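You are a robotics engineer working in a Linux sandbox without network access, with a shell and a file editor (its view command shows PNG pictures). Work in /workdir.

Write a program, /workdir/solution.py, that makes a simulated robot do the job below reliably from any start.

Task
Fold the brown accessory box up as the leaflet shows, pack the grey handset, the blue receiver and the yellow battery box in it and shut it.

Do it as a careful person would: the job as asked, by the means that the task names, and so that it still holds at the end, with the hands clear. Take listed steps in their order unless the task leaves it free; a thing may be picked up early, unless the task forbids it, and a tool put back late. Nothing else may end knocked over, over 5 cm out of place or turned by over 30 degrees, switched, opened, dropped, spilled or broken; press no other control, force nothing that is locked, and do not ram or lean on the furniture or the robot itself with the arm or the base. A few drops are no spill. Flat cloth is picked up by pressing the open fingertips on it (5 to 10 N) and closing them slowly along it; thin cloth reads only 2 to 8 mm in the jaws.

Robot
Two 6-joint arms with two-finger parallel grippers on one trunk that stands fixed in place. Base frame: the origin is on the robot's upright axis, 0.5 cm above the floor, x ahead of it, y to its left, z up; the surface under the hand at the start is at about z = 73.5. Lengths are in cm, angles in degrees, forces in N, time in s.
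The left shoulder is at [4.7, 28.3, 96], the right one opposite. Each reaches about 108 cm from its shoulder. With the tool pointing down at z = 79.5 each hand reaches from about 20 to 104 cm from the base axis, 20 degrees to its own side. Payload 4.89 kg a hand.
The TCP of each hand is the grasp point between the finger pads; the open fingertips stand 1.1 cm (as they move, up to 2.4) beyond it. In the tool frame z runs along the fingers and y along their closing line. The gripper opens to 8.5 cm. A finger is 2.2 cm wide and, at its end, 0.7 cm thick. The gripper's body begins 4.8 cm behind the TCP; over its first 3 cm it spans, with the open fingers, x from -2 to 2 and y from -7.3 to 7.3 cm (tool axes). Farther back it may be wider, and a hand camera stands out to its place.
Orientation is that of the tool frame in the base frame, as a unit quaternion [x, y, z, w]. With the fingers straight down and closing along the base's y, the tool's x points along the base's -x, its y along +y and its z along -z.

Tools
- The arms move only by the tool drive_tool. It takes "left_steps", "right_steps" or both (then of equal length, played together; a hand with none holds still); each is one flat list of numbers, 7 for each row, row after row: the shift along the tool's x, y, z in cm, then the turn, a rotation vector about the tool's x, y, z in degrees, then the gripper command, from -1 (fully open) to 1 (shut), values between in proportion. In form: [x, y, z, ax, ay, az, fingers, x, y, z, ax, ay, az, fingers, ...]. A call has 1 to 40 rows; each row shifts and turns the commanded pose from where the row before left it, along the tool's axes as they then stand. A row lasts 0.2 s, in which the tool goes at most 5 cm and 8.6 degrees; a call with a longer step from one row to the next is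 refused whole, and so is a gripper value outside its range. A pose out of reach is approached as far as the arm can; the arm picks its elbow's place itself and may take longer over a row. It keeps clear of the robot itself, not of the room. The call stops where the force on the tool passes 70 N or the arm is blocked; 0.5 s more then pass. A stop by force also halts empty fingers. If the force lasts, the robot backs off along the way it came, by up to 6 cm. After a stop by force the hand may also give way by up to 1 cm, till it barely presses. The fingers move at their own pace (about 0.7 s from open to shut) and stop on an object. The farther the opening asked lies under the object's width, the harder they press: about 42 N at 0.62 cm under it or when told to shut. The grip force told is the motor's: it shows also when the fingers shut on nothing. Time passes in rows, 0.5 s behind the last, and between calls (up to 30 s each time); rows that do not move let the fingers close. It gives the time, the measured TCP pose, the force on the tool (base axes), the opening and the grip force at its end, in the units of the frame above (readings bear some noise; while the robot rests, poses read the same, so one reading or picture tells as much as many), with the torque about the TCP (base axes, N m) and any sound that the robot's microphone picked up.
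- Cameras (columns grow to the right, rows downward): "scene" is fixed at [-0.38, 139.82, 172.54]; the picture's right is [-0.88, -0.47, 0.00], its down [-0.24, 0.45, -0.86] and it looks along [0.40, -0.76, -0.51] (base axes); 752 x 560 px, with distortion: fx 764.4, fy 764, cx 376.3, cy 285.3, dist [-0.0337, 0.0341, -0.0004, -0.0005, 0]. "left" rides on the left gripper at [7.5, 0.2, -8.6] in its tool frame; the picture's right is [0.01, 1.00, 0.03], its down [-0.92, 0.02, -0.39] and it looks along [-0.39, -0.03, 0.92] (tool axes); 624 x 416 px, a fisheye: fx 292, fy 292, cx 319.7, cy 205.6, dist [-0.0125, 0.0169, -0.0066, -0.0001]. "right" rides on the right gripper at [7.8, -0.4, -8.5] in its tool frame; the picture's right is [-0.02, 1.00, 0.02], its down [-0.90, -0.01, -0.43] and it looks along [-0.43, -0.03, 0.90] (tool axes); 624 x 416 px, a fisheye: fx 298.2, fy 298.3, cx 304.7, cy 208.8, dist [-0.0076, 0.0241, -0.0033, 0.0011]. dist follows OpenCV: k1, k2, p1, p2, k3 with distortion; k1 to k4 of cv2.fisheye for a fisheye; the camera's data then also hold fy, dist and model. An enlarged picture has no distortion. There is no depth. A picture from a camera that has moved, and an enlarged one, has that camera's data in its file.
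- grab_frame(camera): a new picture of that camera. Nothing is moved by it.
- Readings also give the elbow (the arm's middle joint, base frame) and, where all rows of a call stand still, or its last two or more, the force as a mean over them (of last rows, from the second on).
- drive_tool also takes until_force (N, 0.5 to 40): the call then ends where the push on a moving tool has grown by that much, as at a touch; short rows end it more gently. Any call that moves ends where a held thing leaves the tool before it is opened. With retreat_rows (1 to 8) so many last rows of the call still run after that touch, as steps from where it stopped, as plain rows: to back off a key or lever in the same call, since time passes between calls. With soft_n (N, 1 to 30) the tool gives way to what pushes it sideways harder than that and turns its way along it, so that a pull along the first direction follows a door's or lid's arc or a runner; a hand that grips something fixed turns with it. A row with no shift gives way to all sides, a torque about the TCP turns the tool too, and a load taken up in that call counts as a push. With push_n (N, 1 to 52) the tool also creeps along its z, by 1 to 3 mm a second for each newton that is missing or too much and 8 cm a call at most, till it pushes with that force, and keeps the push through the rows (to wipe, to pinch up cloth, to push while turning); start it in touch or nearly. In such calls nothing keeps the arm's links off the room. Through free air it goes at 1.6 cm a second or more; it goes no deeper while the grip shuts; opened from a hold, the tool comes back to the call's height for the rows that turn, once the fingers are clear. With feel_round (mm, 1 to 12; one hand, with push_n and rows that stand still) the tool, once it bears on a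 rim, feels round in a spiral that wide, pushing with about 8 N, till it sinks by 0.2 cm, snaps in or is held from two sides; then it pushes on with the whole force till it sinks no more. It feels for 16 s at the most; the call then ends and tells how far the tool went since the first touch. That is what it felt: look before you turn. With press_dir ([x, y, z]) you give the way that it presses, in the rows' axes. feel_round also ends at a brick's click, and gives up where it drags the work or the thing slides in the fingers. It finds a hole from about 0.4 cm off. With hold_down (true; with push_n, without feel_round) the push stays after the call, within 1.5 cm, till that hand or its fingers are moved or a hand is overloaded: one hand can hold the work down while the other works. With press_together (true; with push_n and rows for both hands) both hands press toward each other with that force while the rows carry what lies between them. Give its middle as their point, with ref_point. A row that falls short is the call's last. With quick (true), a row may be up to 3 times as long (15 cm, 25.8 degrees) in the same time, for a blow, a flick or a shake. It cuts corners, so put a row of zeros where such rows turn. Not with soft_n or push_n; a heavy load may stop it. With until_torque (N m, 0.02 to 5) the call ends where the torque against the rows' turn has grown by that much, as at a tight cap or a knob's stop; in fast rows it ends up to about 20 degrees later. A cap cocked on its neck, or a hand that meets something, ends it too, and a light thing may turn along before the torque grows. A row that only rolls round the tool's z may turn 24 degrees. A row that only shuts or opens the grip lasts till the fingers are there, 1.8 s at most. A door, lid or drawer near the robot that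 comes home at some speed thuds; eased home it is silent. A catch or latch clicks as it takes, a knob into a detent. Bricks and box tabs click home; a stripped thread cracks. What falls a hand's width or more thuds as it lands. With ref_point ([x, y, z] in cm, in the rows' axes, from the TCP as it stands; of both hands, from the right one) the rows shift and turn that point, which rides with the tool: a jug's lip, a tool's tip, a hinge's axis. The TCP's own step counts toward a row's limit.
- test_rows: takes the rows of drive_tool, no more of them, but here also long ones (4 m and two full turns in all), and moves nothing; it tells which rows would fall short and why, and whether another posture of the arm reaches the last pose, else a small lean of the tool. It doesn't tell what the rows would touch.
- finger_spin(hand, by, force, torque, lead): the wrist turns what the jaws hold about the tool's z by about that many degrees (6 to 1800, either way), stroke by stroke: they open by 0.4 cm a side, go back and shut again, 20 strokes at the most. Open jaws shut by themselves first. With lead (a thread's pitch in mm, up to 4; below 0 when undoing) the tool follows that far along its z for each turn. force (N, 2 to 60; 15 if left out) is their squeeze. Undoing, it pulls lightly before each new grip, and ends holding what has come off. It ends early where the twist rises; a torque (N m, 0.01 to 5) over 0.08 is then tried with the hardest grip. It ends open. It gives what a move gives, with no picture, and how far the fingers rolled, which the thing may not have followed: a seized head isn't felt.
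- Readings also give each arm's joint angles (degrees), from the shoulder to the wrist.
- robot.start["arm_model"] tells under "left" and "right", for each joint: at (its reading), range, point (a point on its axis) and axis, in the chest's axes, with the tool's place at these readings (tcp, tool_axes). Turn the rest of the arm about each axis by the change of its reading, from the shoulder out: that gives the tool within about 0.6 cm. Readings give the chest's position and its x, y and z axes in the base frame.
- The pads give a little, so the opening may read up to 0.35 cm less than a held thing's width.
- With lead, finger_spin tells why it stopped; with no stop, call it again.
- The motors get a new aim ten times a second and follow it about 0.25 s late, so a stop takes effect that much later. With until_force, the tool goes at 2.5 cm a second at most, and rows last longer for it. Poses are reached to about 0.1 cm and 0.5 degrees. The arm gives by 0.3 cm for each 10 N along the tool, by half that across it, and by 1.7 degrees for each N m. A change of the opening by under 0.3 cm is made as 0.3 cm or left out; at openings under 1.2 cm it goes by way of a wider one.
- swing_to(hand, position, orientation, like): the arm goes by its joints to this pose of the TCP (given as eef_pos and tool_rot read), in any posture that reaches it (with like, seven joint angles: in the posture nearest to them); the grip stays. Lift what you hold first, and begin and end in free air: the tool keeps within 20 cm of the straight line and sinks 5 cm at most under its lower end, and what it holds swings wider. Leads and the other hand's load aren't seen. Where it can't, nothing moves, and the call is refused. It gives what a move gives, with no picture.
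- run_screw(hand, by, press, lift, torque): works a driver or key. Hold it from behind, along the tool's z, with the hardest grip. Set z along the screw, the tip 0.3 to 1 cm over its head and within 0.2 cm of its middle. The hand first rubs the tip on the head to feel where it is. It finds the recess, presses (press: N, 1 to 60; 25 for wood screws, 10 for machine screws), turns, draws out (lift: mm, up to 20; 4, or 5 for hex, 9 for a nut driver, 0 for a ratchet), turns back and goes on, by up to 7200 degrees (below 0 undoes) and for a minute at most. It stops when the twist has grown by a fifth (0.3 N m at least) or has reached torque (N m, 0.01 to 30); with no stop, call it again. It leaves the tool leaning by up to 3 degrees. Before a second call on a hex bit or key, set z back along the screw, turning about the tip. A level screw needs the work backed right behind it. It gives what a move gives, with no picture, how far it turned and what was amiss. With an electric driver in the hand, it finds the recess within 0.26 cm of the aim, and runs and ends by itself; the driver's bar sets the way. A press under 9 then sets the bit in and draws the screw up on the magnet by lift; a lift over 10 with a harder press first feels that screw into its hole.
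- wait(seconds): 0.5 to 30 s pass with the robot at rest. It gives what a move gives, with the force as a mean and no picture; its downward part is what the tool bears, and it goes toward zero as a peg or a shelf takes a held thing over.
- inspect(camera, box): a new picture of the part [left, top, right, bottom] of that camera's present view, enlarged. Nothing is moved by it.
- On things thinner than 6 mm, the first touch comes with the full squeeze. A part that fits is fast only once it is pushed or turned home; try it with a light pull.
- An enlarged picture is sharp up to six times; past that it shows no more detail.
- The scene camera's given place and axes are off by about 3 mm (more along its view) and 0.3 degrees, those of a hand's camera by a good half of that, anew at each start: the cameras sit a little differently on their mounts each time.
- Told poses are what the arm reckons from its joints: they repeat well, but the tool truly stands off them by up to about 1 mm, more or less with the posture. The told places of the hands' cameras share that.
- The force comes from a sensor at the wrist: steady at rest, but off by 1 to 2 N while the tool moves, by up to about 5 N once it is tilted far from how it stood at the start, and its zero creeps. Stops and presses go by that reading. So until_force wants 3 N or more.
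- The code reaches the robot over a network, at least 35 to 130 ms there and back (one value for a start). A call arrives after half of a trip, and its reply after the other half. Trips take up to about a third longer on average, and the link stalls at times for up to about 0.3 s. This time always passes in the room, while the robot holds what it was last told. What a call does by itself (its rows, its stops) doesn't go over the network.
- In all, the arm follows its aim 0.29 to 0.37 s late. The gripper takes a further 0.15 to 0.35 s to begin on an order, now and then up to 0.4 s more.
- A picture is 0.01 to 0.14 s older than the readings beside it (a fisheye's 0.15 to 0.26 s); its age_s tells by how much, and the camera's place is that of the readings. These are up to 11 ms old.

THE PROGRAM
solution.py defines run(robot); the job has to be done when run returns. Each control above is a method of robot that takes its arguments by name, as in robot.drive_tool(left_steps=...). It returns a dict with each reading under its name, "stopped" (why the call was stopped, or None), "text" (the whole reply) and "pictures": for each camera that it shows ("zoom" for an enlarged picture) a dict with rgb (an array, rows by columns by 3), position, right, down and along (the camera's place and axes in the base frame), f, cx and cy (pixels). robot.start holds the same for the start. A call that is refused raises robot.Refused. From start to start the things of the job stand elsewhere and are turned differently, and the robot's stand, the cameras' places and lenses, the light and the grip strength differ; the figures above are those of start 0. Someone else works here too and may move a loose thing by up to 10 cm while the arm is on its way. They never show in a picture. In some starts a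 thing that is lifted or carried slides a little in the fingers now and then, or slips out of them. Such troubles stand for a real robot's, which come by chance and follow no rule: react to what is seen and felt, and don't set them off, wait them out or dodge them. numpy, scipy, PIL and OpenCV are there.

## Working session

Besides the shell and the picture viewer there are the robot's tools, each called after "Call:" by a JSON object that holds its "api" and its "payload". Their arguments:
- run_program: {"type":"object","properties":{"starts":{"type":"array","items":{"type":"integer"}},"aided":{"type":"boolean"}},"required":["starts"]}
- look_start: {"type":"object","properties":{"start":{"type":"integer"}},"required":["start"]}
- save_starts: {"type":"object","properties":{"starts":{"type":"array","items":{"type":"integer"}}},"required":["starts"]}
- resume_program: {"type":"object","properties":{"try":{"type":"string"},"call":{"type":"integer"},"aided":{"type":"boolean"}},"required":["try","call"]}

Start 0 reads:
t: 0.0
left_eef_pos: [62.6, 23.32, 99.29]
left_tool_rot: [0.001, 1.0, 0.0, 0.0]
left_force: [0.0, 0.0, 0.0]
left_wrist_torque: [0.0, 0.0, 0.0]
left_gripper_width: 8.53
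left_grasp_force: 0.1
left_joint angles: [5.2, 15.4, 0.0, 94.8, 110.1, 90.0, 5.2]
left_elbow: [17.19, 40.28, 137.0]
right_eef_pos: [54.15, -26.69, 106.12]
right_tool_rot: [0.003, 1.0, 0.003, 0.001]
right_force: [0.0, 0.0, 0.0]
right_wrist_torque: [0.0, 0.0, 0.0]
right_gripper_width: 8.53
right_grasp_force: 0.1
right_joint angles: [2.1, 0.4, 0.0, 101.6, 102.2, 89.7, 2.4]
right_elbow: [6.29, -41.32, 138.51]
chest position: [0.0, -0.0, 96.0]
chest axes: [[1.0, -0.0004, 0.0], [0.0004, 1.0, 0.0], [0.0, 0.0, 1.0]]
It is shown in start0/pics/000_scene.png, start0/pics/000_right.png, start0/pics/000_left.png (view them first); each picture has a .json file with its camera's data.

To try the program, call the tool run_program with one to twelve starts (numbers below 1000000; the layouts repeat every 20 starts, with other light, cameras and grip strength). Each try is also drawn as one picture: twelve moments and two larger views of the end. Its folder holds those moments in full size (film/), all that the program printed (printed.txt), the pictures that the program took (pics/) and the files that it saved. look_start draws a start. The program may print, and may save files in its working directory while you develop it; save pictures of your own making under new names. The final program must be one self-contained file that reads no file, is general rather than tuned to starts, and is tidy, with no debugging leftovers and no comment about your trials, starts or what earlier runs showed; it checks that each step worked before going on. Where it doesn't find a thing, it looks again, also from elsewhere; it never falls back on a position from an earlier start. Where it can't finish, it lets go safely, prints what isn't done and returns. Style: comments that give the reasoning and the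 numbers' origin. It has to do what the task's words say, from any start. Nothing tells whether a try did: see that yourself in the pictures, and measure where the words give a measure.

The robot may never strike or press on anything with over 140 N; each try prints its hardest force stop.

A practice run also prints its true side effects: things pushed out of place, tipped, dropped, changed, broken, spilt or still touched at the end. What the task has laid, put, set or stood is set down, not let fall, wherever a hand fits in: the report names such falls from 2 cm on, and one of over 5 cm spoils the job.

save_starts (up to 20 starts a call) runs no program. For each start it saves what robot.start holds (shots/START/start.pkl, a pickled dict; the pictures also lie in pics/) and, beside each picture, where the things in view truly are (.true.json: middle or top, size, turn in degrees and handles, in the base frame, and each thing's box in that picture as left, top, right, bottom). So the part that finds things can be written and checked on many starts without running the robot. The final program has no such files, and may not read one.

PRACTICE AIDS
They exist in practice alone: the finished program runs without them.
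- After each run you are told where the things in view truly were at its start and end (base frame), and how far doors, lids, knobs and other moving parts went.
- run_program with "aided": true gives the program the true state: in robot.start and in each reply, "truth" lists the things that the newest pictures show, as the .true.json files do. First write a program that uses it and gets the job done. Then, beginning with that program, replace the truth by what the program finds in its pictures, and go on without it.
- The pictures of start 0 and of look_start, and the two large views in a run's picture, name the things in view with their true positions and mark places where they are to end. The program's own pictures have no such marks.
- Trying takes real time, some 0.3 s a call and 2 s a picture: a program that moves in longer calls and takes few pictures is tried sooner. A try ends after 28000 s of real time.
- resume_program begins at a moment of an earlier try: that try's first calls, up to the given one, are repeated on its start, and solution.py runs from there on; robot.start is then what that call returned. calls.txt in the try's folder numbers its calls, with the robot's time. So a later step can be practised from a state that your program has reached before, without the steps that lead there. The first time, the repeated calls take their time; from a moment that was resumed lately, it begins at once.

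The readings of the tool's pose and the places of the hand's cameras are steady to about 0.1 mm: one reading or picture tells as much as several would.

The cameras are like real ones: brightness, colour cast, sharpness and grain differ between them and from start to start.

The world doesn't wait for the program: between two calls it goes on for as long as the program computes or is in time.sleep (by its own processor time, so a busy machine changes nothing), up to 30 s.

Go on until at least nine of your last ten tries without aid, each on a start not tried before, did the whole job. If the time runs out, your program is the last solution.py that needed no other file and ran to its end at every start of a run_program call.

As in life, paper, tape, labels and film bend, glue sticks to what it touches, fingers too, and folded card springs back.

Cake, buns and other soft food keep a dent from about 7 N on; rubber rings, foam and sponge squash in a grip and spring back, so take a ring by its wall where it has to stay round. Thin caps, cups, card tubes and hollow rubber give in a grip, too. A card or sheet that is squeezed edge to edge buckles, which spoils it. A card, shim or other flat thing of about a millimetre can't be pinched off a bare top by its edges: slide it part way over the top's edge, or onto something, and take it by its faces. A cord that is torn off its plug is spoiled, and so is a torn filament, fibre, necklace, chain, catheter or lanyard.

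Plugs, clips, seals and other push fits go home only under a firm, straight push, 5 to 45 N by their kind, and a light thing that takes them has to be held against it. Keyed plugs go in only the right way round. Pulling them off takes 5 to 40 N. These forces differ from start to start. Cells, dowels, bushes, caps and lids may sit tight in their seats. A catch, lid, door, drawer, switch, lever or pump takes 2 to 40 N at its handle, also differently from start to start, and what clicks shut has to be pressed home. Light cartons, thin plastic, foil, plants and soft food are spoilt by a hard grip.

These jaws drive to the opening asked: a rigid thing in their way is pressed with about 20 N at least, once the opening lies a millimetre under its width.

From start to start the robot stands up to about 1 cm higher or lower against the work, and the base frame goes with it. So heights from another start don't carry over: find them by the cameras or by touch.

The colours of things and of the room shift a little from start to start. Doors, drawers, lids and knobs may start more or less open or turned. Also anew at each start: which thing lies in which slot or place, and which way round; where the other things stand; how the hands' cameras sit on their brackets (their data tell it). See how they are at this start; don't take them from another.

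```bash
cd /workdir; ls -laR . | head -50; cat start0/pics/*.json; nproc; free -g; python3 -c "import cv2, scipy, numpy; print(cv2.__version__, scipy.__version__, numpy.__version__)"; pip list 2>/dev/null
```

```text
.:
total 16
drwxr-xr-x  4 agent agent 4096 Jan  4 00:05 .
drwxr-xr-x 22 root  root  4096 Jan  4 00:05 ..
drwxr-xr-x  2 agent agent 4096 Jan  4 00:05 pics
drwxr-xr-x  3 agent agent 4096 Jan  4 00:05 start0

./pics:
total 8
drwxr-xr-x 2 agent agent 4096 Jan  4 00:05 .
drwxr-xr-x 4 agent agent 4096 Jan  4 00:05 ..

./start0:
total 12
drwxr-xr-x 3 agent agent 4096 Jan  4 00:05 .
drwxr-xr-x 4 agent agent 4096 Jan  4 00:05 ..
drwxr-xr-x 2 agent agent 4096 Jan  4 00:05 pics

./start0/pics:
total 1268
drwxr-xr-x 2 agent agent   4096 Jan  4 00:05 .
drwxr-xr-x 3 agent agent   4096 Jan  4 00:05 ..
-rw-r--r-- 1 agent agent    275 Jan  1  1970 000_left.json
-rw-r--r-- 1 agent agent 343602 Jan  1  1970 000_left.png
-rw-r--r-- 1 agent agent    274 Jan  1  1970 000_right.json
-rw-r--r-- 1 agent agent 333404 Jan  1  1970 000_right.png
-rw-r--r-- 1 agent agent    278 Jan  1  1970 000_scene.json
-rw-r--r-- 1 agent agent 596362 Jan  1  1970 000_scene.png
{"position": [55.21, 23.63, 107.95], "right": [-0.006, 0.9993, -0.0361], "down": [0.9194, 0.0197, 0.3929], "along": [0.3933, -0.0309, -0.9188], "f": 292.0, "cx": 319.7, "cy": 205.6, "fy": 292.0, "dist": [-0.0125, 0.0169, -0.0066, -0.0001], "model": "fisheye", "age_s": 0.234}{"position": [46.4, -27.12, 114.55], "right": [0.0233, 0.9996, -0.0174], "down": [0.9026, -0.0135, 0.4302], "along": [0.4298, -0.0257, -0.9025], "f": 298.2, "cx": 304.7, "cy": 208.8, "fy": 298.3, "dist": [-0.0076, 0.0241, -0.0033, 0.0011], "model": "fisheye", "age_s": 0.21}{"position": [-0.38, 139.82, 172.54], "right": [-0.8829, -0.4696, 0.0], "down": [-0.2378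, 0.4471, -0.8623], "along": [0.4049, -0.7613, -0.5064], "f": 764.4, "cx": 376.3, "cy": 285.3, "fy": 764.0, "dist": [-0.0337, 0.0341, -0.0004, -0.0005, 0], "model": "radial", "age_s": 0.048}2
               total        used        free      shared  buff/cache   available
Mem:               3           0           3           0           0           3
Swap:              0           0           0
4.12.0 1.16.1 2.3.5
```

View /workdir/start0/pics/000_scene.png

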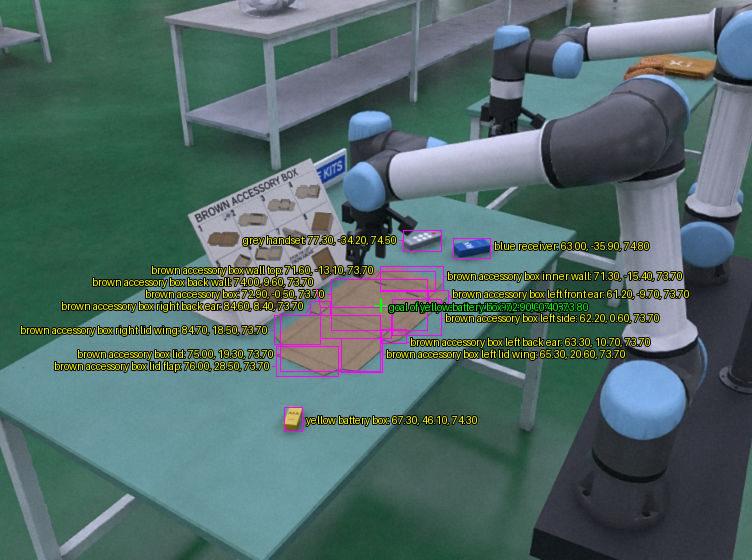

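View /workdir/start0/pics/000_right.png

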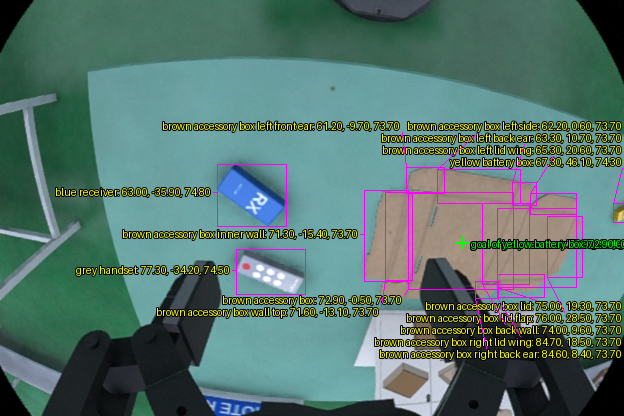

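View /workdir/start0/pics/000_left.png

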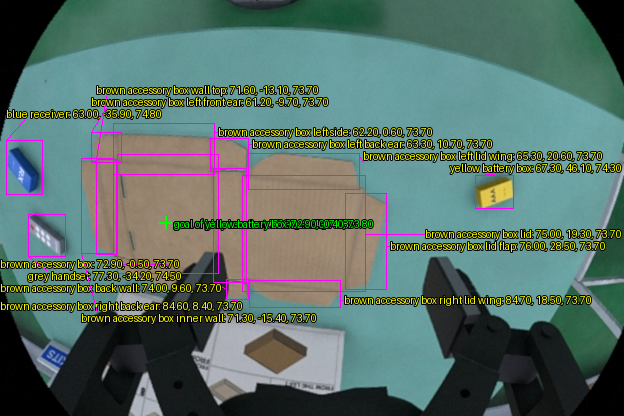

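Call:
{"api": "save_starts", "payload": {"starts": [0,1,2,3,4,5,6,7,8,9,10,11,12,13,14,15,16,17,18,19]}}

```text
shots/0: start.pkl, pics/000_scene.true.json, pics/000_right.true.json, pics/000_left.true.json
shots/1: start.pkl, pics/000_scene.true.json, pics/000_right.true.json, pics/000_left.true.json
shots/2: start.pkl, pics/000_scene.true.json, pics/000_right.true.json, pics/000_left.true.json
shots/3: start.pkl, pics/000_scene.true.json, pics/000_right.true.json, pics/000_left.true.json
shots/4: start.pkl, pics/000_scene.true.json, pics/000_right.true.json, pics/000_left.true.json
shots/5: start.pkl, pics/000_scene.true.json, pics/000_right.true.json, pics/000_left.true.json
shots/6: start.pkl, pics/000_scene.true.json, pics/000_right.true.json, pics/000_left.true.json
shots/7: start.pkl, pics/000_scene.true.json, pics/000_right.true.json, pics/000_left.true.json
shots/8: start.pkl, pics/000_scene.true.json, pics/000_right.true.json, pics/000_left.true.json
shots/9: start.pkl, pics/000_scene.true.json, pics/000_right.true.json, pics/000_left.true.json
shots/10: start.pkl, pics/000_scene.true.json, pics/000_right.true.json, pics/000_left.true.json
shots/11: start.pkl, pics/000_scene.true.json, pics/000_right.true.json, pics/000_left.true.json
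shots/12: start.pkl, pics/000_scene.true.json, pics/000_right.true.json, pics/000_left.true.json
shots/13: start.pkl, pics/000_scene.true.json, pics/000_right.true.json, pics/000_left.true.json
shots/14: start.pkl, pics/000_scene.true.json, pics/000_right.true.json, pics/000_left.true.json
shots/15: start.pkl, pics/000_scene.true.json, pics/000_right.true.json, pics/000_left.true.json
shots/16: start.pkl, pics/000_scene.true.json, pics/000_right.true.json, pics/000_left.true.json
shots/17: start.pkl, pics/000_scene.true.json, pics/000_right.true.json, pics/000_left.true.json
shots/18: start.pkl, pics/000_scene.true.json, pics/000_right.true.json, pics/000_left.true.json
shots/19: start.pkl, pics/000_scene.true.json, pics/000_right.true.json, pics/000_left.true.json
```

```bash
cd /workdir; ls -la . shots shots/0 shots/0/pics 2>/dev/null
```

```text
.:
total 20
drwxr-xr-x  5 agent agent 4096 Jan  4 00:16 .
drwxr-xr-x 22 root  root  4096 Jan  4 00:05 ..
drwxr-xr-x  2 agent agent 4096 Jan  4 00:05 pics
drwxr-xr-x 22 agent agent 4096 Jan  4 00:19 shots
drwxr-xr-x  3 agent agent 4096 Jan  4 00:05 start0

shots:
total 88
drwxr-xr-x 22 agent agent 4096 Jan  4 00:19 .
drwxr-xr-x  5 agent agent 4096 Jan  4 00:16 ..
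drwxr-xr-x  3 agent agent 4096 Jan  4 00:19 0
drwxr-xr-x  3 agent agent 4096 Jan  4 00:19 1
drwxr-xr-x  3 agent agent 4096 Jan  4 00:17 10
drwxr-xr-x  3 agent agent 4096 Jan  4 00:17 11
drwxr-xr-x  3 agent agent 4096 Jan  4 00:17 12
drwxr-xr-x  3 agent agent 4096 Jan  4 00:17 13
drwxr-xr-x  3 agent agent 4096 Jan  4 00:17 14
drwxr-xr-x  3 agent agent 4096 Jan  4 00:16 15
drwxr-xr-x  3 agent agent 4096 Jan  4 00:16 16
drwxr-xr-x  3 agent agent 4096 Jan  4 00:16 17
drwxr-xr-x  3 agent agent 4096 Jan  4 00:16 18
drwxr-xr-x  3 agent agent 4096 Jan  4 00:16 19
drwxr-xr-x  3 agent agent 4096 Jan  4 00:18 2
drwxr-xr-x  3 agent agent 4096 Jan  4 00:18 3
drwxr-xr-x  3 agent agent 4096 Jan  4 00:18 4
drwxr-xr-x  3 agent agent 4096 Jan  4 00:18 5
drwxr-xr-x  3 agent agent 4096 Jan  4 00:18 6
drwxr-xr-x  3 agent agent 4096 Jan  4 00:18 7
drwxr-xr-x  3 agent agent 4096 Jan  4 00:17 8
drwxr-xr-x  3 agent agent 4096 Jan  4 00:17 9

shots/0:
total 2772
drwxr-xr-x  3 agent agent    4096 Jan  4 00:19 .
drwxr-xr-x 22 agent agent    4096 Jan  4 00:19 ..
drwxr-xr-x  2 agent agent    4096 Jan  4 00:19 pics
-rw-r--r--  1 agent agent 2825821 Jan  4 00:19 start.pkl

shots/0/pics:
total 1240
drwxr-xr-x 2 agent agent   4096 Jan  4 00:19 .
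drwxr-xr-x 3 agent agent   4096 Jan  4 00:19 ..
-rw-r--r-- 1 agent agent    275 Jan  1  1970 000_left.json
-rw-r--r-- 1 agent agent 322094 Jan  1  1970 000_left.png
-rw-r--r-- 1 agent agent   3404 Jan  1  1970 000_left.true.json
-rw-r--r-- 1 agent agent    274 Jan  1  1970 000_right.json
-rw-r--r-- 1 agent agent 314173 Jan  1  1970 000_right.png
-rw-r--r-- 1 agent agent   3412 Jan  1  1970 000_right.true.json
-rw-r--r-- 1 agent agent    278 Jan  1  1970 000_scene.json
-rw-r--r-- 1 agent agent 596628 Jan  1  1970 000_scene.png
-rw-r--r-- 1 agent agent   3412 Jan  1  1970 000_scene.true.json
```

```bash
cd /workdir; cat shots/0/pics/000_scene.true.json; echo; cat shots/0/pics/000_left.true.json; echo; python3 -c "
import pickle
d=pickle.load(open('shots/0/start.pkl','rb'))
for k,v in d.items():
    if k=='pictures':
        for c,p in v.items(): print(c,{a:(b if a!='rgb' else b.shape) for a,b in p.items()})
    else: print(k,repr(v))
"
```

```text
{"time_s": 0.0, "things": [{"name": "brown accessory box", "centre": [72.9, -0.5, 73.7], "size": [17.3, 16.3, 0.3], "yaw": -6.0, "tilt": 0, "foot_top_z": [73.5, 73.8], "box": [331, 279, 427, 330]}, {"name": "grey handset", "centre": [77.3, -34.2, 74.5], "size": [4.0, 11.0, 1.9], "yaw": 153.0, "tilt": 0, "foot_top_z": [73.5, 75.4], "box": [403, 230, 441, 251]}, {"name": "brown accessory box inside", "top": [72.9, -0.4, 73.8], "size": [14.6, 12.6], "yaw": -6.0}, {"name": "blue receiver", "centre": [63.0, -35.9, 74.8], "size": [4.2, 9.5, 2.5], "yaw": -40.0, "tilt": 0, "foot_top_z": [73.5, 76.0], "box": [453, 238, 490, 258]}, {"name": "yellow battery box", "centre": [67.3, 46.1, 74.3], "size": [2.6, 5.2, 1.6], "yaw": -159.0, "tilt": 0, "foot_top_z": [73.5, 75.1], "box": [284, 407, 302, 431]}, {"name": "brown accessory box left lid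 wing", "centre": [65.3, 20.6, 73.7], "handles": [[64.5, 21.6, 73.7]], "moves": "turns", "axis": [0.11, 0.99, 0.0], "pivot": [66.8, 20.1, 73.7], "now": 0.0, "shut_open": [90.0, 0.0], "box": [341, 338, 382, 372]}, {"name": "brown accessory box left back ear", "centre": [63.3, 10.7, 73.7], "handles": [[64.4, 12.3, 73.7]], "moves": "turns", "axis": [0.99, -0.11, 0.0], "pivot": [63.0, 8.4, 73.7], "now": 0.0, "shut_open": [90.0, 0.0], "box": [381, 329, 406, 343]}, {"name": "brown accessory box lid", "centre": [75.0, 19.3, 73.7], "moves": "turns", "axis": [0.99, -0.11, 0.0], "pivot": [74.2, 11.6, 73.7], "now": 0.0, "shut_open": [90.0, 0.0], "box": [280, 315, 380, 371]}, {"name": "brown accessory box lid flap", "centre": [76.0, 28.5, 73.7], "handles": [[76.1, 29.3, 73.7]], "moves": "turns", "axis": [0.99, -0.11, 0.0], "pivot": [75.8, 26.9, 73.7], "now": 0.0, "shut_open": [90.0, 0.0], "box": [276, 346, 338, 376]}, {"name": "brown accessory box back wall", "centre": [74.0, 9.6, 73.7], "moves": "turns", "axis": [0.99, -0.11, 0.0], "pivot": [73.8, 7.6, 73.7], "now": -0.0, "shut_open": [90.0, 0.0], "box": [320, 307, 391, 338]}, {"name": "brown accessory box right lid wing", "centre": [84.7, 18.5, 73.7], "handles": [[85.8, 19.3, 73.7]], "moves": "turns", "axis": [-0.11, -0.99, 0.0], "pivot": [83.2, 18.4, 73.7], "now": 0.0, "shut_open": [90.0, 0.0], "box": [274, 315, 320, 344]}, {"name": "brown accessory box left side", "centre": [62.2, 0.6, 73.7], "moves": "turns", "axis": [0.11, 0.99, 0.0], "pivot": [64.3, 0.4, 73.7], "now": 0.0, "shut_open": [90.0, 0.0], "box": [392, 299, 441, 335]}, {"name": "brown accessory box right back ear", "centre": [84.6, 8.4, 73.7], "handles": [[84.4, 10.2, 73.7]], "moves": "turns", "axis": [0.99, -0.11, 0.0], "pivot": [84.4, 6.1, 73.7], "now": 0.0, "shut_open":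 [90.0, 0.0], "box": [310, 301, 330, 315]}, {"name": "brown accessory box left front ear", "centre": [61.2, -9.7, 73.7], "handles": [[61.8, -11.8, 73.7]], "moves": "turns", "axis": [-0.99, 0.11, 0.0], "pivot": [61.3, -7.2, 73.7], "now": -0.0, "shut_open": [90.0, 0.0], "box": [428, 290, 448, 303]}, {"name": "brown accessory box inner wall", "centre": [71.3, -15.4, 73.7], "handles": [[71.2, -16.6, 73.7]], "moves": "turns", "axis": [-0.99, 0.11, 0.0], "pivot": [71.5, -13.4, 73.7], "now": 0.0, "shut_open": [90.0, 0.0], "box": [380, 266, 443, 290]}, {"name": "brown accessory box wall top", "centre": [71.6, -13.1, 73.7], "moves": "turns", "axis": [-0.99, 0.11, 0.0], "pivot": [71.6, -12.7, 73.7], "now": 0.0, "shut_open": [90.0, 0.0], "box": [380, 271, 435, 291]}]}
{"time_s": 0.0, "things": [{"name": "brown accessory box", "centre": [72.9, -0.5, 73.7], "size": [17.3, 16.3, 0.3], "yaw": -6.0, "tilt": 0, "foot_top_z": [73.5, 73.8], "box": [117, 154, 218, 273]}, {"name": "grey handset", "centre": [77.3, -34.2, 74.5], "size": [4.0, 11.0, 1.9], "yaw": 153.0, "tilt": 0, "foot_top_z": [73.5, 75.4], "box": [28, 214, 65, 256]}, {"name": "brown accessory box inside", "top": [72.9, -0.4, 73.8], "size": [14.6, 12.6], "yaw": -6.0}, {"name": "blue receiver", "centre": [63.0, -35.9, 74.8], "size": [4.2, 9.5, 2.5], "yaw": -40.0, "tilt": 0, "foot_top_z": [73.5, 76.0], "box": [6, 140, 42, 194]}, {"name": "yellow battery box", "centre": [67.3, 46.1, 74.3], "size": [2.6, 5.2, 1.6], "yaw": -159.0, "tilt": 0, "foot_top_z": [73.5, 75.1], "box": [475, 175, 513, 208]}, {"name": "brown accessory box left lid wing", "centre": [65.3, 20.6, 73.7], "handles": [[64.5, 21.6, 73.7]], "moves": "turns", "axis": [0.11, 0.99, 0.0], "pivot": [66.8, 20.1, 73.7], "now": 0.0, "shut_open": [90.0, 0.0], "box": [248, 153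, 359, 189]}, {"name": "brown accessory box left back ear", "centre": [63.3, 10.7, 73.7], "handles": [[64.4, 12.3, 73.7]], "moves": "turns", "axis": [0.99, -0.11, 0.0], "pivot": [63.0, 8.4, 73.7], "now": 0.0, "shut_open": [90.0, 0.0], "box": [210, 138, 248, 171]}, {"name": "brown accessory box lid", "centre": [75.0, 19.3, 73.7], "moves": "turns", "axis": [0.99, -0.11, 0.0], "pivot": [74.2, 11.6, 73.7], "now": 0.0, "shut_open": [90.0, 0.0], "box": [242, 175, 365, 291]}, {"name": "brown accessory box lid flap", "centre": [76.0, 28.5, 73.7], "handles": [[76.1, 29.3, 73.7]], "moves": "turns", "axis": [0.99, -0.11, 0.0], "pivot": [75.8, 26.9, 73.7], "now": 0.0, "shut_open": [90.0, 0.0], "box": [345, 193, 386, 289]}, {"name": "brown accessory box back wall", "centre": [74.0, 9.6, 73.7], "moves": "turns", "axis": [0.99, -0.11, 0.0], "pivot": [73.8, 7.6, 73.7], "now": -0.0, "shut_open": [90.0, 0.0], "box": [213, 168, 246, 282]}, {"name": "brown accessory box right lid wing", "centre": [84.7, 18.5, 73.7], "handles": [[85.8, 19.3, 73.7]], "moves": "turns", "axis": [-0.11, -0.99, 0.0], "pivot": [83.2, 18.4, 73.7], "now": 0.0, "shut_open": [90.0, 0.0], "box": [249, 280, 340, 307]}, {"name": "brown accessory box left side", "centre": [62.2, 0.6, 73.7], "moves": "turns", "axis": [0.11, 0.99, 0.0], "pivot": [64.3, 0.4, 73.7], "now": 0.0, "shut_open": [90.0, 0.0], "box": [113, 123, 214, 174]}, {"name": "brown accessory box right back ear", "centre": [84.6, 8.4, 73.7], "handles": [[84.4, 10.2, 73.7]], "moves": "turns", "axis": [0.99, -0.11, 0.0], "pivot": [84.4, 6.1, 73.7], "now": 0.0, "shut_open": [90.0, 0.0], "box": [226, 279, 248, 299]}, {"name": "brown accessory box left front ear", "centre": [61.2, -9.7, 73.7], "handles": [[61.8, -11.8, 73.7]], "moves": "turns", "axis": [-0.99, 0.11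, 0.0], "pivot": [61.3, -7.2, 73.7], "now": -0.0, "shut_open": [90.0, 0.0], "box": [91, 132, 121, 162]}, {"name": "brown accessory box inner wall", "centre": [71.3, -15.4, 73.7], "handles": [[71.2, -16.6, 73.7]], "moves": "turns", "axis": [-0.99, 0.11, 0.0], "pivot": [71.5, -13.4, 73.7], "now": 0.0, "shut_open": [90.0, 0.0], "box": [81, 158, 113, 253]}, {"name": "brown accessory box wall top", "centre": [71.6, -13.1, 73.7], "moves": "turns", "axis": [-0.99, 0.11, 0.0], "pivot": [71.6, -12.7, 73.7], "now": 0.0, "shut_open": [90.0, 0.0], "box": [96, 159, 116, 254]}]}
stopped None
text 't: 0.0\nleft_eef_pos: [62.6, 23.32, 99.29]\nleft_tool_rot: [0.001, 1.0, 0.0, 0.0]\nleft_force: [0.0, 0.0, 0.0]\nleft_wrist_torque: [0.0, 0.0, 0.0]\nleft_gripper_width: 8.53\nleft_grasp_force: 0.1\nleft_joint angles: [5.2, 15.4, 0.0, 94.8, 110.1, 90.0, 5.2]\nleft_elbow: [17.19, 40.28, 137.0]\nright_eef_pos: [54.15, -26.69, 106.12]\nright_tool_rot: [0.003, 1.0, 0.003, 0.001]\nright_force: [0.0, 0.0, 0.0]\nright_wrist_torque: [0.0, 0.0, 0.0]\nright_gripper_width: 8.53\nright_grasp_force: 0.1\nright_joint angles: [2.1, 0.4, 0.0, 101.6, 102.2, 89.7, 2.4]\nright_elbow: [6.29, -41.32, 138.51]\nchest position: [0.0, -0.0, 96.0]\nchest axes: [[1.0, -0.0004, 0.0], [0.0004, 1.0, 0.0], [0.0, 0.0, 1.0]]'
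t 0.0
left_eef_pos [62.6, 23.32, 99.29]
left_tool_rot [0.001, 1.0, 0.0, 0.0]
left_force [0.0, 0.0, 0.0]
left_wrist_torque [0.0, 0.0, 0.0]
left_gripper_width 8.53
left_grasp_force 0.1
left_joint angles [5.2, 15.4, 0.0, 94.8, 110.1, 90.0, 5.2]
left_elbow [17.19, 40.28, 137.0]
right_eef_pos [54.15, -26.69, 106.12]
right_tool_rot [0.003, 1.0, 0.003, 0.001]
right_force [0.0, 0.0, 0.0]
right_wrist_torque [0.0, 0.0, 0.0]
right_gripper_width 8.53
right_grasp_force 0.1
right_joint angles [2.1, 0.4, 0.0, 101.6, 102.2, 89.7, 2.4]
right_elbow [6.29, -41.32, 138.51]
chest position [0.0, -0.0, 96.0]
chest axes [[1.0, -0.0004, 0.0], [0.0004, 1.0, 0.0], [0.0, 0.0, 1.0]]
scene {'position': array([ -0.38, 139.82, 172.54]), 'right': array([-0.8829, -0.4696,  0.    ]), 'down': array([-0.2378,  0.4471, -0.8623]), 'along': array([ 0.4049, -0.7613, -0.5064]), 'f': 764.4, 'cx': 376.3, 'cy': 285.3, 'fy': 764.0, 'dist': array([-0.0337,  0.0341, -0.0004, -0.0005,  0.    ]), 'model': 'radial', 'age_s': 0.048, 'rgb': (560, 752, 3)}
right {'position': array([ 46.4 , -27.12, 114.55]), 'right': array([ 0.0233,  0.9996, -0.0174]), 'down': array([ 0.9026, -0.0135,  0.4302]), 'along': array([ 0.4298, -0.0257, -0.9025]), 'f': 298.2, 'cx': 304.7, 'cy': 208.8, 'fy': 298.3, 'dist': array([-0.0076,  0.0241, -0.0033,  0.0011]), 'model': 'fisheye', 'age_s': 0.21, 'rgb': (416, 624, 3)}
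left {'position': array([ 55.21,  23.63, 107.95]), 'right': array([-0.006 ,  0.9993, -0.0361]), 'down': array([0.9194, 0.0197, 0.3929]), 'along': array([ 0.3933, -0.0309, -0.9188]), 'f': 292.0, 'cx': 319.7, 'cy': 205.6, 'fy': 292.0, 'dist': array([-0.0125,  0.0169, -0.0066, -0.0001]), 'model': 'fisheye', 'age_s': 0.234, 'rgb': (416, 624, 3)}
arm_model {'left': {'at': [5.25, 15.36, 0.0, 94.77, 110.13, 90.01, 5.18], 'range': [[-170.0, 170.0], [-95.0, 112.0], [0.0, 0.0], [2.0, 164.0], [-66.0, 273.0], [-170.0, 170.0], [-175.0, 175.0]], 'point': [[6.0, 42.0, 0.0], [4.74, 28.26, 0.0], [4.74, 28.26, 0.0], [17.15, 40.27, 40.98], [53.8, 36.91, 27.49], [52.64, 24.26, 27.49], [62.59, 23.35, 17.49]], 'axis': [[0.0, 0.0, -1.0], [0.0915, 0.9958, 0.0], [0.0, 0.0, 0.0], [0.0915, 0.9958, 0.0], [-0.0915, -0.9958, 0.0], [0.9958, -0.0915, -0.0001], [0.0001, -0.0002, 1.0]], 'slides': [False, False, False, False, False, False, False], 'tcp': [62.59, 23.35, 3.28], 'tool_axes': [[-1.0, 0.0012, 0.0001], [0.0012, 1.0, 0.0002], [-0.0001, 0.0002, -1.0]]}, 'right': {'at': [2.13, 0.44, 0.0, 101.63, 102.17, 89.72, 2.37], 'range': [[-170.0, 170.0], [-95.0, 112.0], [0.0, 0.0], [2.0, 164.0], [-66.0, 273.0], [-170.0, 170.0], [-175.0, 175.0]], 'point': [[6.0, -42.0, 0.0], [5.49, -28.21, 0.0], [5.49, -28.21, 0.0], [6.3, -41.29, 42.5], [44.6, -39.86, 34.31], [44.13, -27.17, 34.31], [54.14, -26.75, 24.32]], 'axis': [[0.0, 0.0, 1.0], [-0.0372, 0.9993, 0.0], [0.0, 0.0, 0.0], [-0.0372, 0.9993, 0.0], [0.0372, -0.9993, 0.0], [-0.9993, -0.0372, -0.0018], [0.0017, 0.0049, -1.0]], 'slides': [False, False, False, False, False, False, False], 'tcp': [54.17, -26.68, 10.12], 'tool_axes': [[-1.0, 0.0041, -0.0016], [0.0041, 1.0, 0.0049], [0.0017, 0.0049, -1.0]]}}
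```

```bash
cd /workdir; python3 -c "
from PIL import Image
for n,(a,b) in enumerate([(0,6),(6,12),(12,20)]):
    W=Image.new('RGB',(752*3,560*((b-a+2)//3)))
    for i in range(a,b):
        W.paste(Image.open(f'shots/{i}/pics/000_scene.png'),((i-a)%3*752,(i-a)//3*560))
    W.save(f'/tmp/m{n}.png')
"
```

```text
(no output)
```

View /tmp/m0.png

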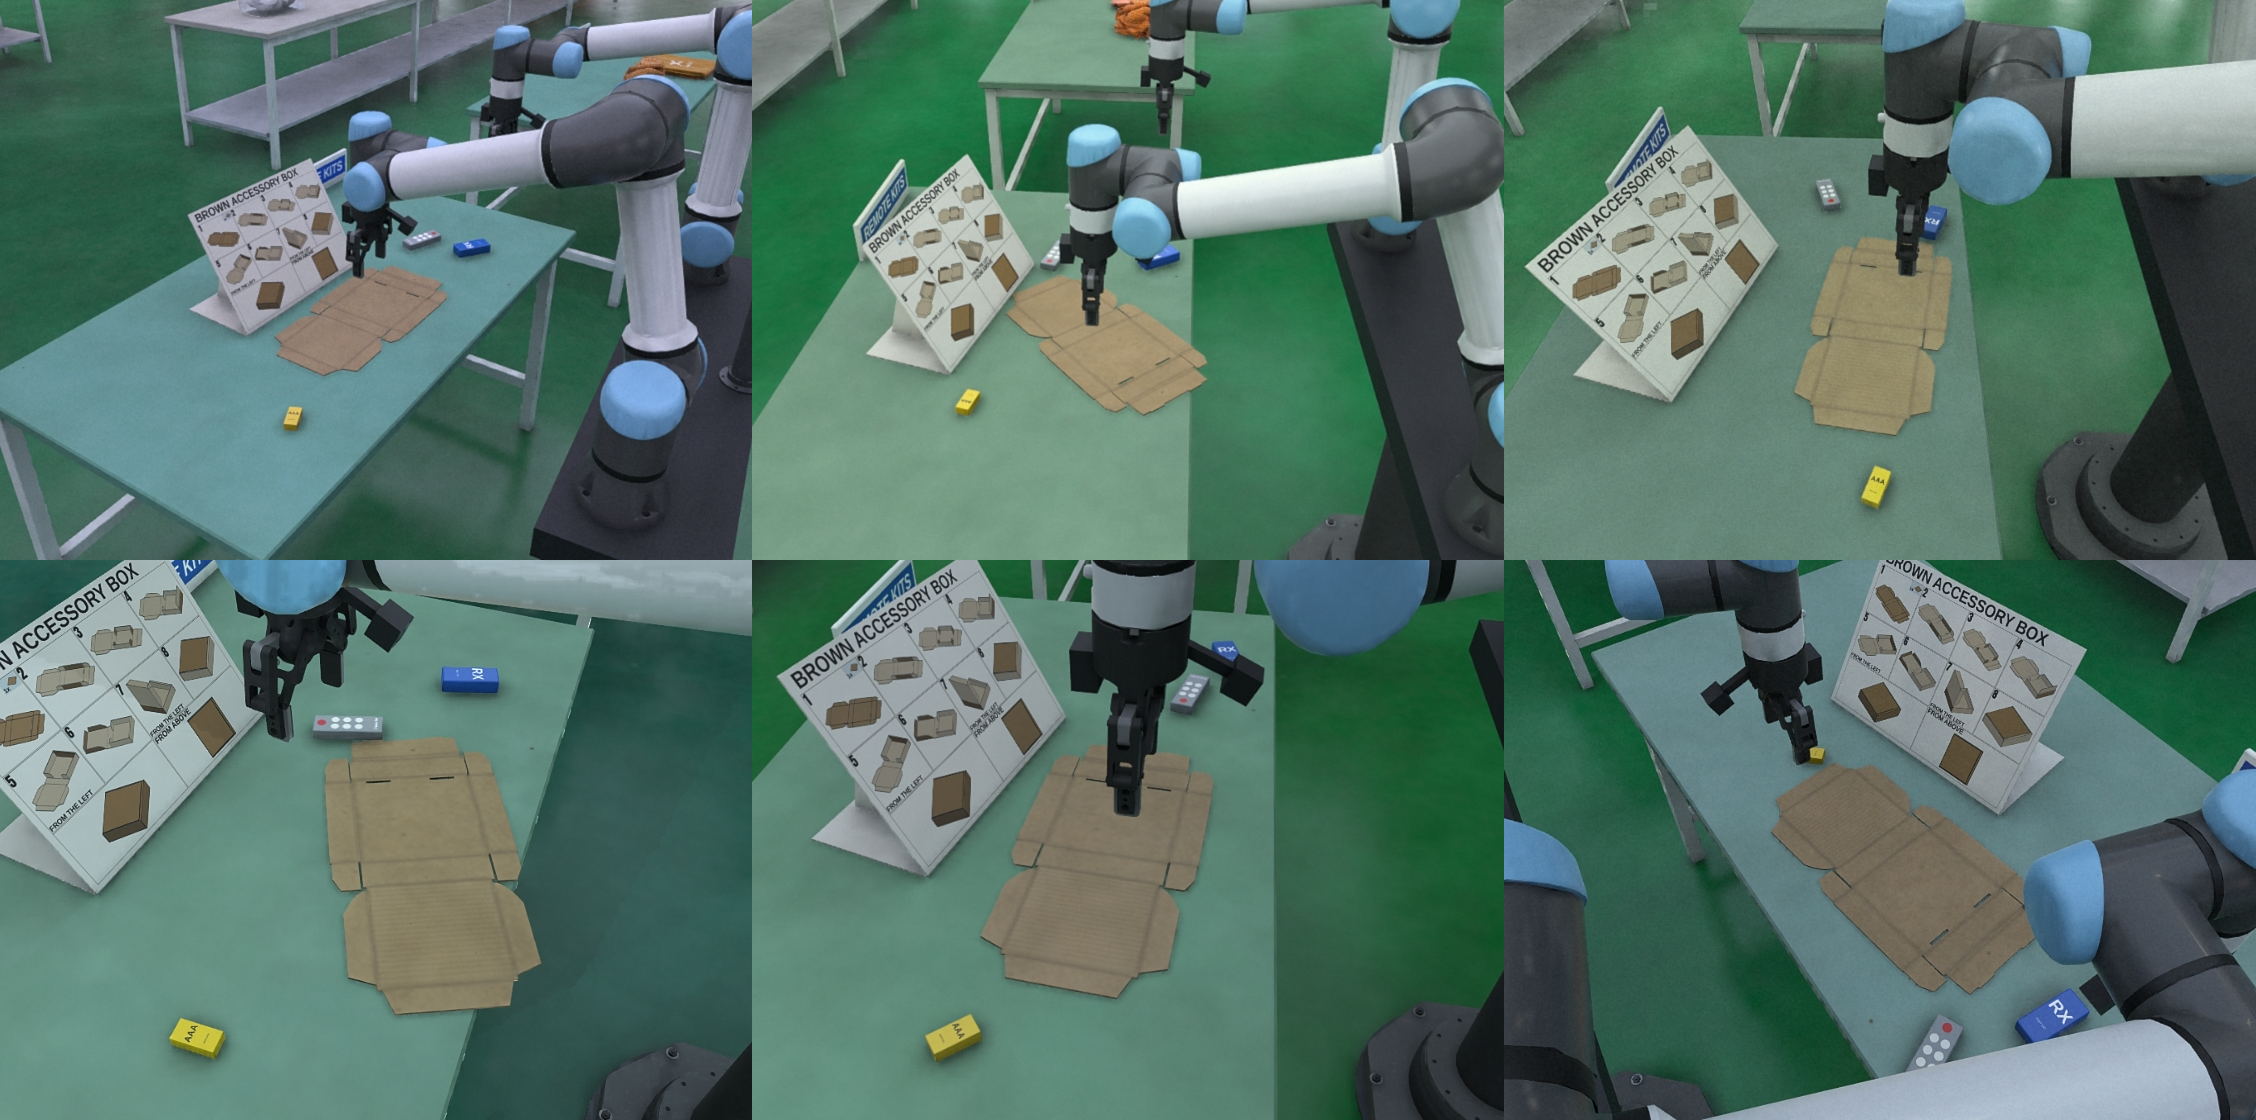

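```bash
cd /workdir; python3 -c "
import json,pickle,numpy as np
for i in range(20):
    T={}
    for c in ('scene','left','right'):
        for t in json.load(open(f'shots/{i}/pics/000_{c}.true.json'))['things']: T[t['name']]=t
    d=pickle.load(open(f'shots/{i}/start.pkl','rb'))
    b=T['brown accessory box']
    s=f'{i:2d} box {b[\"centre\"]} {b[\"size\"]} {b[\"yaw\"]}'
    for n in ('grey handset','blue receiver','yellow battery box'):
        if n in T: s+=f' | {T[n][\"centre\"][:2]} {T[n][\"size\"]} {T[n][\"yaw\"]:.0f}'
    print(s)
    print('     L',d['left_eef_pos'],'R',d['right_eef_pos'],'cam',d['pictures']['scene']['position'], T.get('brown accessory box inside',{}).get('size'), [n for n in T if 'brown' not in n and n not in ('grey handset','blue receiver','yellow battery box')])
"
```

```text
 0 box [72.9, -0.5, 73.7] [17.3, 16.3, 0.3] -6.0 | [77.3, -34.2] [4.0, 11.0, 1.9] 153 | [63.0, -35.9] [4.2, 9.5, 2.5] -40 | [67.3, 46.1] [2.6, 5.2, 1.6] -159
     L [62.6, 23.32, 99.29] R [54.15, -26.69, 106.12] cam [ -0.38 139.82 172.54] [14.6, 12.6] []
 1 box [65.7, -0.3, 74.0] [17.3, 16.3, 0.3] -138.0 | [83.3, -35.0] [4.0, 11.0, 1.9] -15 | [58.9, -35.5] [4.2, 9.5, 2.5] -57 | [93.1, 17.4] [2.6, 5.2, 1.6] -13
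     L [68.9, 20.08, 100.48] R [59.06, -39.96, 107.51] cam [ 58.44 127.03 176.34] [14.6, 12.6] []
 2 box [67.9, -1.8, 73.6] [17.3, 16.3, 0.3] -1.0 | [86.2, -33.2] [4.0, 11.0, 1.9] 24 | [60.2, -25.2] [4.2, 9.5, 2.5] -13 | [63.7, 38.2] [2.6, 5.2, 1.6] 167
     L [61.74, 19.67, 104.83] R [66.9, -27.97, 104.26] cam [ 57.61  74.89 150.54] [14.6, 12.6] []
 3 box [64.4, 6.5, 73.5] [17.3, 16.3, 0.3] 32.0 | [82.2, -5.7] [4.0, 11.0, 1.9] -64 | [69.8, -26.4] [4.2, 9.5, 2.5] 116 | [71.0, 49.0] [2.6, 5.2, 1.6] -80
     L [67.46, 27.81, 106.91] R [55.27, -23.66, 97.86] cam [ 37.57  73.1  146.97] [14.6, 12.6] []
 4 box [74.5, 9.1, 73.8] [17.3, 16.3, 0.3] -1.0 | [68.2, -25.8] [4.0, 11.0, 1.9] -11 | [62.7, -39.6] [4.2, 9.5, 2.5] -161 | [84.4, 48.9] [2.6, 5.2, 1.6] 133
     L [67.49, 36.71, 102.81] R [52.05, -20.83, 101.37] cam [ 59.52  87.61 140.79] [14.6, 12.6] []
 5 box [68.5, -6.6, 74.4] [17.3, 16.3, 0.3] 12.0 | [54.4, -29.7] [4.0, 11.0, 1.9] -61 | [71.3, -33.7] [4.2, 9.5, 2.5] -89 | [65.6, 28.3] [2.6, 5.2, 1.6] 49
     L [55.11, 10.34, 100.4] R [68.58, -41.97, 101.66] cam [ 32.14 -53.49 165.06] [14.6, 12.6] []
 6 box [71.5, 4.2, 74.7] [17.3, 16.3, 0.3] 42.0 | [96.8, -19.0] [4.0, 11.0, 1.9] 47 | [82.5, -24.3] [4.2, 9.5, 2.5] -151 | [88.6, 51.3] [2.6, 5.2, 1.6] -45
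     L [68.71, 27.24, 99.0] R [53.89, -15.42, 98.07] cam [ 72.86 -56.41 157.54] [14.6, 12.6] []
 7 box [62.6, -20.8, 74.5] [17.3, 16.3, 0.3] 14.0 | [57.7, -43.0] [4.0, 11.0, 1.9] -86 | [87.2, -25.8] [4.2, 9.5, 2.5] -148 | [64.5, 13.3] [2.6, 5.2, 1.6] 109
     L [54.96, 10.78, 101.08] R [47.51, -36.17, 104.06] cam [ 17.2   80.5  153.45] [14.6, 12.6] []
 8 box [61.8, -9.2, 73.7] [17.3, 16.3, 0.3] -31.0 | [66.3, -32.6] [4.0, 11.0, 1.9] 74 | [54.2, -45.8] [4.2, 9.5, 2.5] 23 | [59.8, 17.8] [2.6, 5.2, 1.6] 133
     L [54.35, 13.65, 98.28] R [56.35, -50.06, 101.21] cam [ 44.92  59.12 135.28] [14.6, 12.6] []
 9 box [70.5, -13.0, 73.6] [17.3, 16.3, 0.3] 123.0 | [75.7, -40.9] [4.0, 11.0, 1.9] 17 | [59.2, -40.1] [4.2, 9.5, 2.5] 90 | [66.9, 7.8] [2.6, 5.2, 1.6] -5
     L [54.6, 13.0, 107.7] R [45.36, -42.64, 101.39] cam [ 68.6   33.6  160.79] [14.6, 12.6] []
10 box [58.3, 6.8, 74.3] [17.3, 16.3, 0.3] -1.0 | [80.9, -5.7] [4.0, 11.0, 1.9] -132 | [68.0, -32.4] [4.2, 9.5, 2.5] 96 | [55.0, 44.6] [2.6, 5.2, 1.6] -158
     L [57.49, 22.55, 99.3] R [54.46, -13.32, 105.31] cam [ 26.39  66.29 152.7 ] [14.6, 12.6] ['box leaflet']
11 box [74.9, -4.1, 73.7] [17.3, 16.3, 0.3] 38.0 | [88.5, -30.9] [4.0, 11.0, 1.9] 170 | [74.0, -36.2] [4.2, 9.5, 2.5] -60 | [67.4, 44.6] [2.6, 5.2, 1.6] -16
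     L [58.53, 24.86, 102.69] R [70.26, -34.27, 97.73] cam [ -3.26  71.66 226.55] [14.6, 12.6] []
12 box [63.9, -12.1, 73.3] [17.3, 16.3, 0.3] 42.0 | [63.0, -44.4] [4.0, 11.0, 1.9] -102 | [89.2, -25.8] [4.2, 9.5, 2.5] -77 | [71.5, 18.1] [2.6, 5.2, 1.6] -45
     L [63.51, 15.73, 105.23] R [48.73, -35.21, 102.6] cam [  35.53 -114.61  159.65] [14.6, 12.6] []
13 box [70.6, -20.1, 73.6] [17.3, 16.3, 0.3] 25.0 | [55.4, -53.2] [4.0, 11.0, 1.9] 79 | [57.9, -35.3] [4.2, 9.5, 2.5] 81 | [83.4, 27.9] [2.6, 5.2, 1.6] 37
     L [55.99, 1.98, 102.96] R [57.12, -43.49, 99.32] cam [ 48.26 -37.41 183.84] [14.6, 12.6] []
14 box [68.6, -1.7, 73.3] [17.3, 16.3, 0.3] 134.0 | [58.7, -36.9] [4.0, 11.0, 1.9] -159 | [80.2, -28.6] [4.2, 9.5, 2.5] -85 | [62.5, 19.6] [2.6, 5.2, 1.6] 108
     L [66.34, 22.7, 104.79] R [57.42, -39.7, 98.49] cam [ 35.31  12.65 168.3 ] [14.6, 12.6] []
15 box [64.4, -8.4, 73.2] [17.3, 16.3, 0.3] 4.0 | [55.3, -39.9] [4.0, 11.0, 1.9] 17 | [69.9, -45.7] [4.2, 9.5, 2.5] 2 | [64.0, 39.9] [2.6, 5.2, 1.6] 138
     L [58.91, 16.79, 101.04] R [52.73, -29.49, 98.64] cam [ -28.82 -159.18  221.19] [14.6, 12.6] []
16 box [71.5, -0.8, 74.3] [17.3, 16.3, 0.3] 5.0 | [63.9, -38.7] [4.0, 11.0, 1.9] 21 | [94.3, -16.7] [4.2, 9.5, 2.5] 12 | [73.5, 48.4] [2.6, 5.2, 1.6] -19
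     L [52.1, 20.62, 107.47] R [58.9, -28.21, 99.6] cam [ 60.18  80.66 152.94] [14.6, 12.6] []
17 box [64.6, -20.8, 73.4] [17.3, 16.3, 0.3] -3.0 | [63.2, -50.9] [4.0, 11.0, 1.9] 171 | [53.9, -46.6] [4.2, 9.5, 2.5] 151 | [48.5, -6.9] [2.6, 5.2, 1.6] -131
     L [56.04, 0.39, 102.24] R [43.0, -42.57, 96.9] cam [ 22.43  77.35 153.32] [14.6, 12.6] []
18 box [66.8, -7.2, 73.7] [17.3, 16.3, 0.3] 158.0 | [85.9, -49.4] [4.0, 11.0, 1.9] 169 | [59.6, -44.1] [4.2, 9.5, 2.5] 10 | [71.6, 21.7] [2.6, 5.2, 1.6] -23
     L [55.55, 7.51, 106.89] R [61.07, -45.71, 106.14] cam [ 14.19 -43.96 161.68] [14.6, 12.6] []
19 box [74.8, -6.9, 73.7] [17.3, 16.3, 0.3] -12.0 | [78.3, -37.4] [4.0, 11.0, 1.9] -93 | [70.1, -51.6] [4.2, 9.5, 2.5] -82 | [91.0, 36.7] [2.6, 5.2, 1.6] -33
     L [63.4, 19.59, 103.67] R [54.74, -29.21, 99.84] cam [ 55.38  72.85 139.74] [14.6, 12.6] []
```

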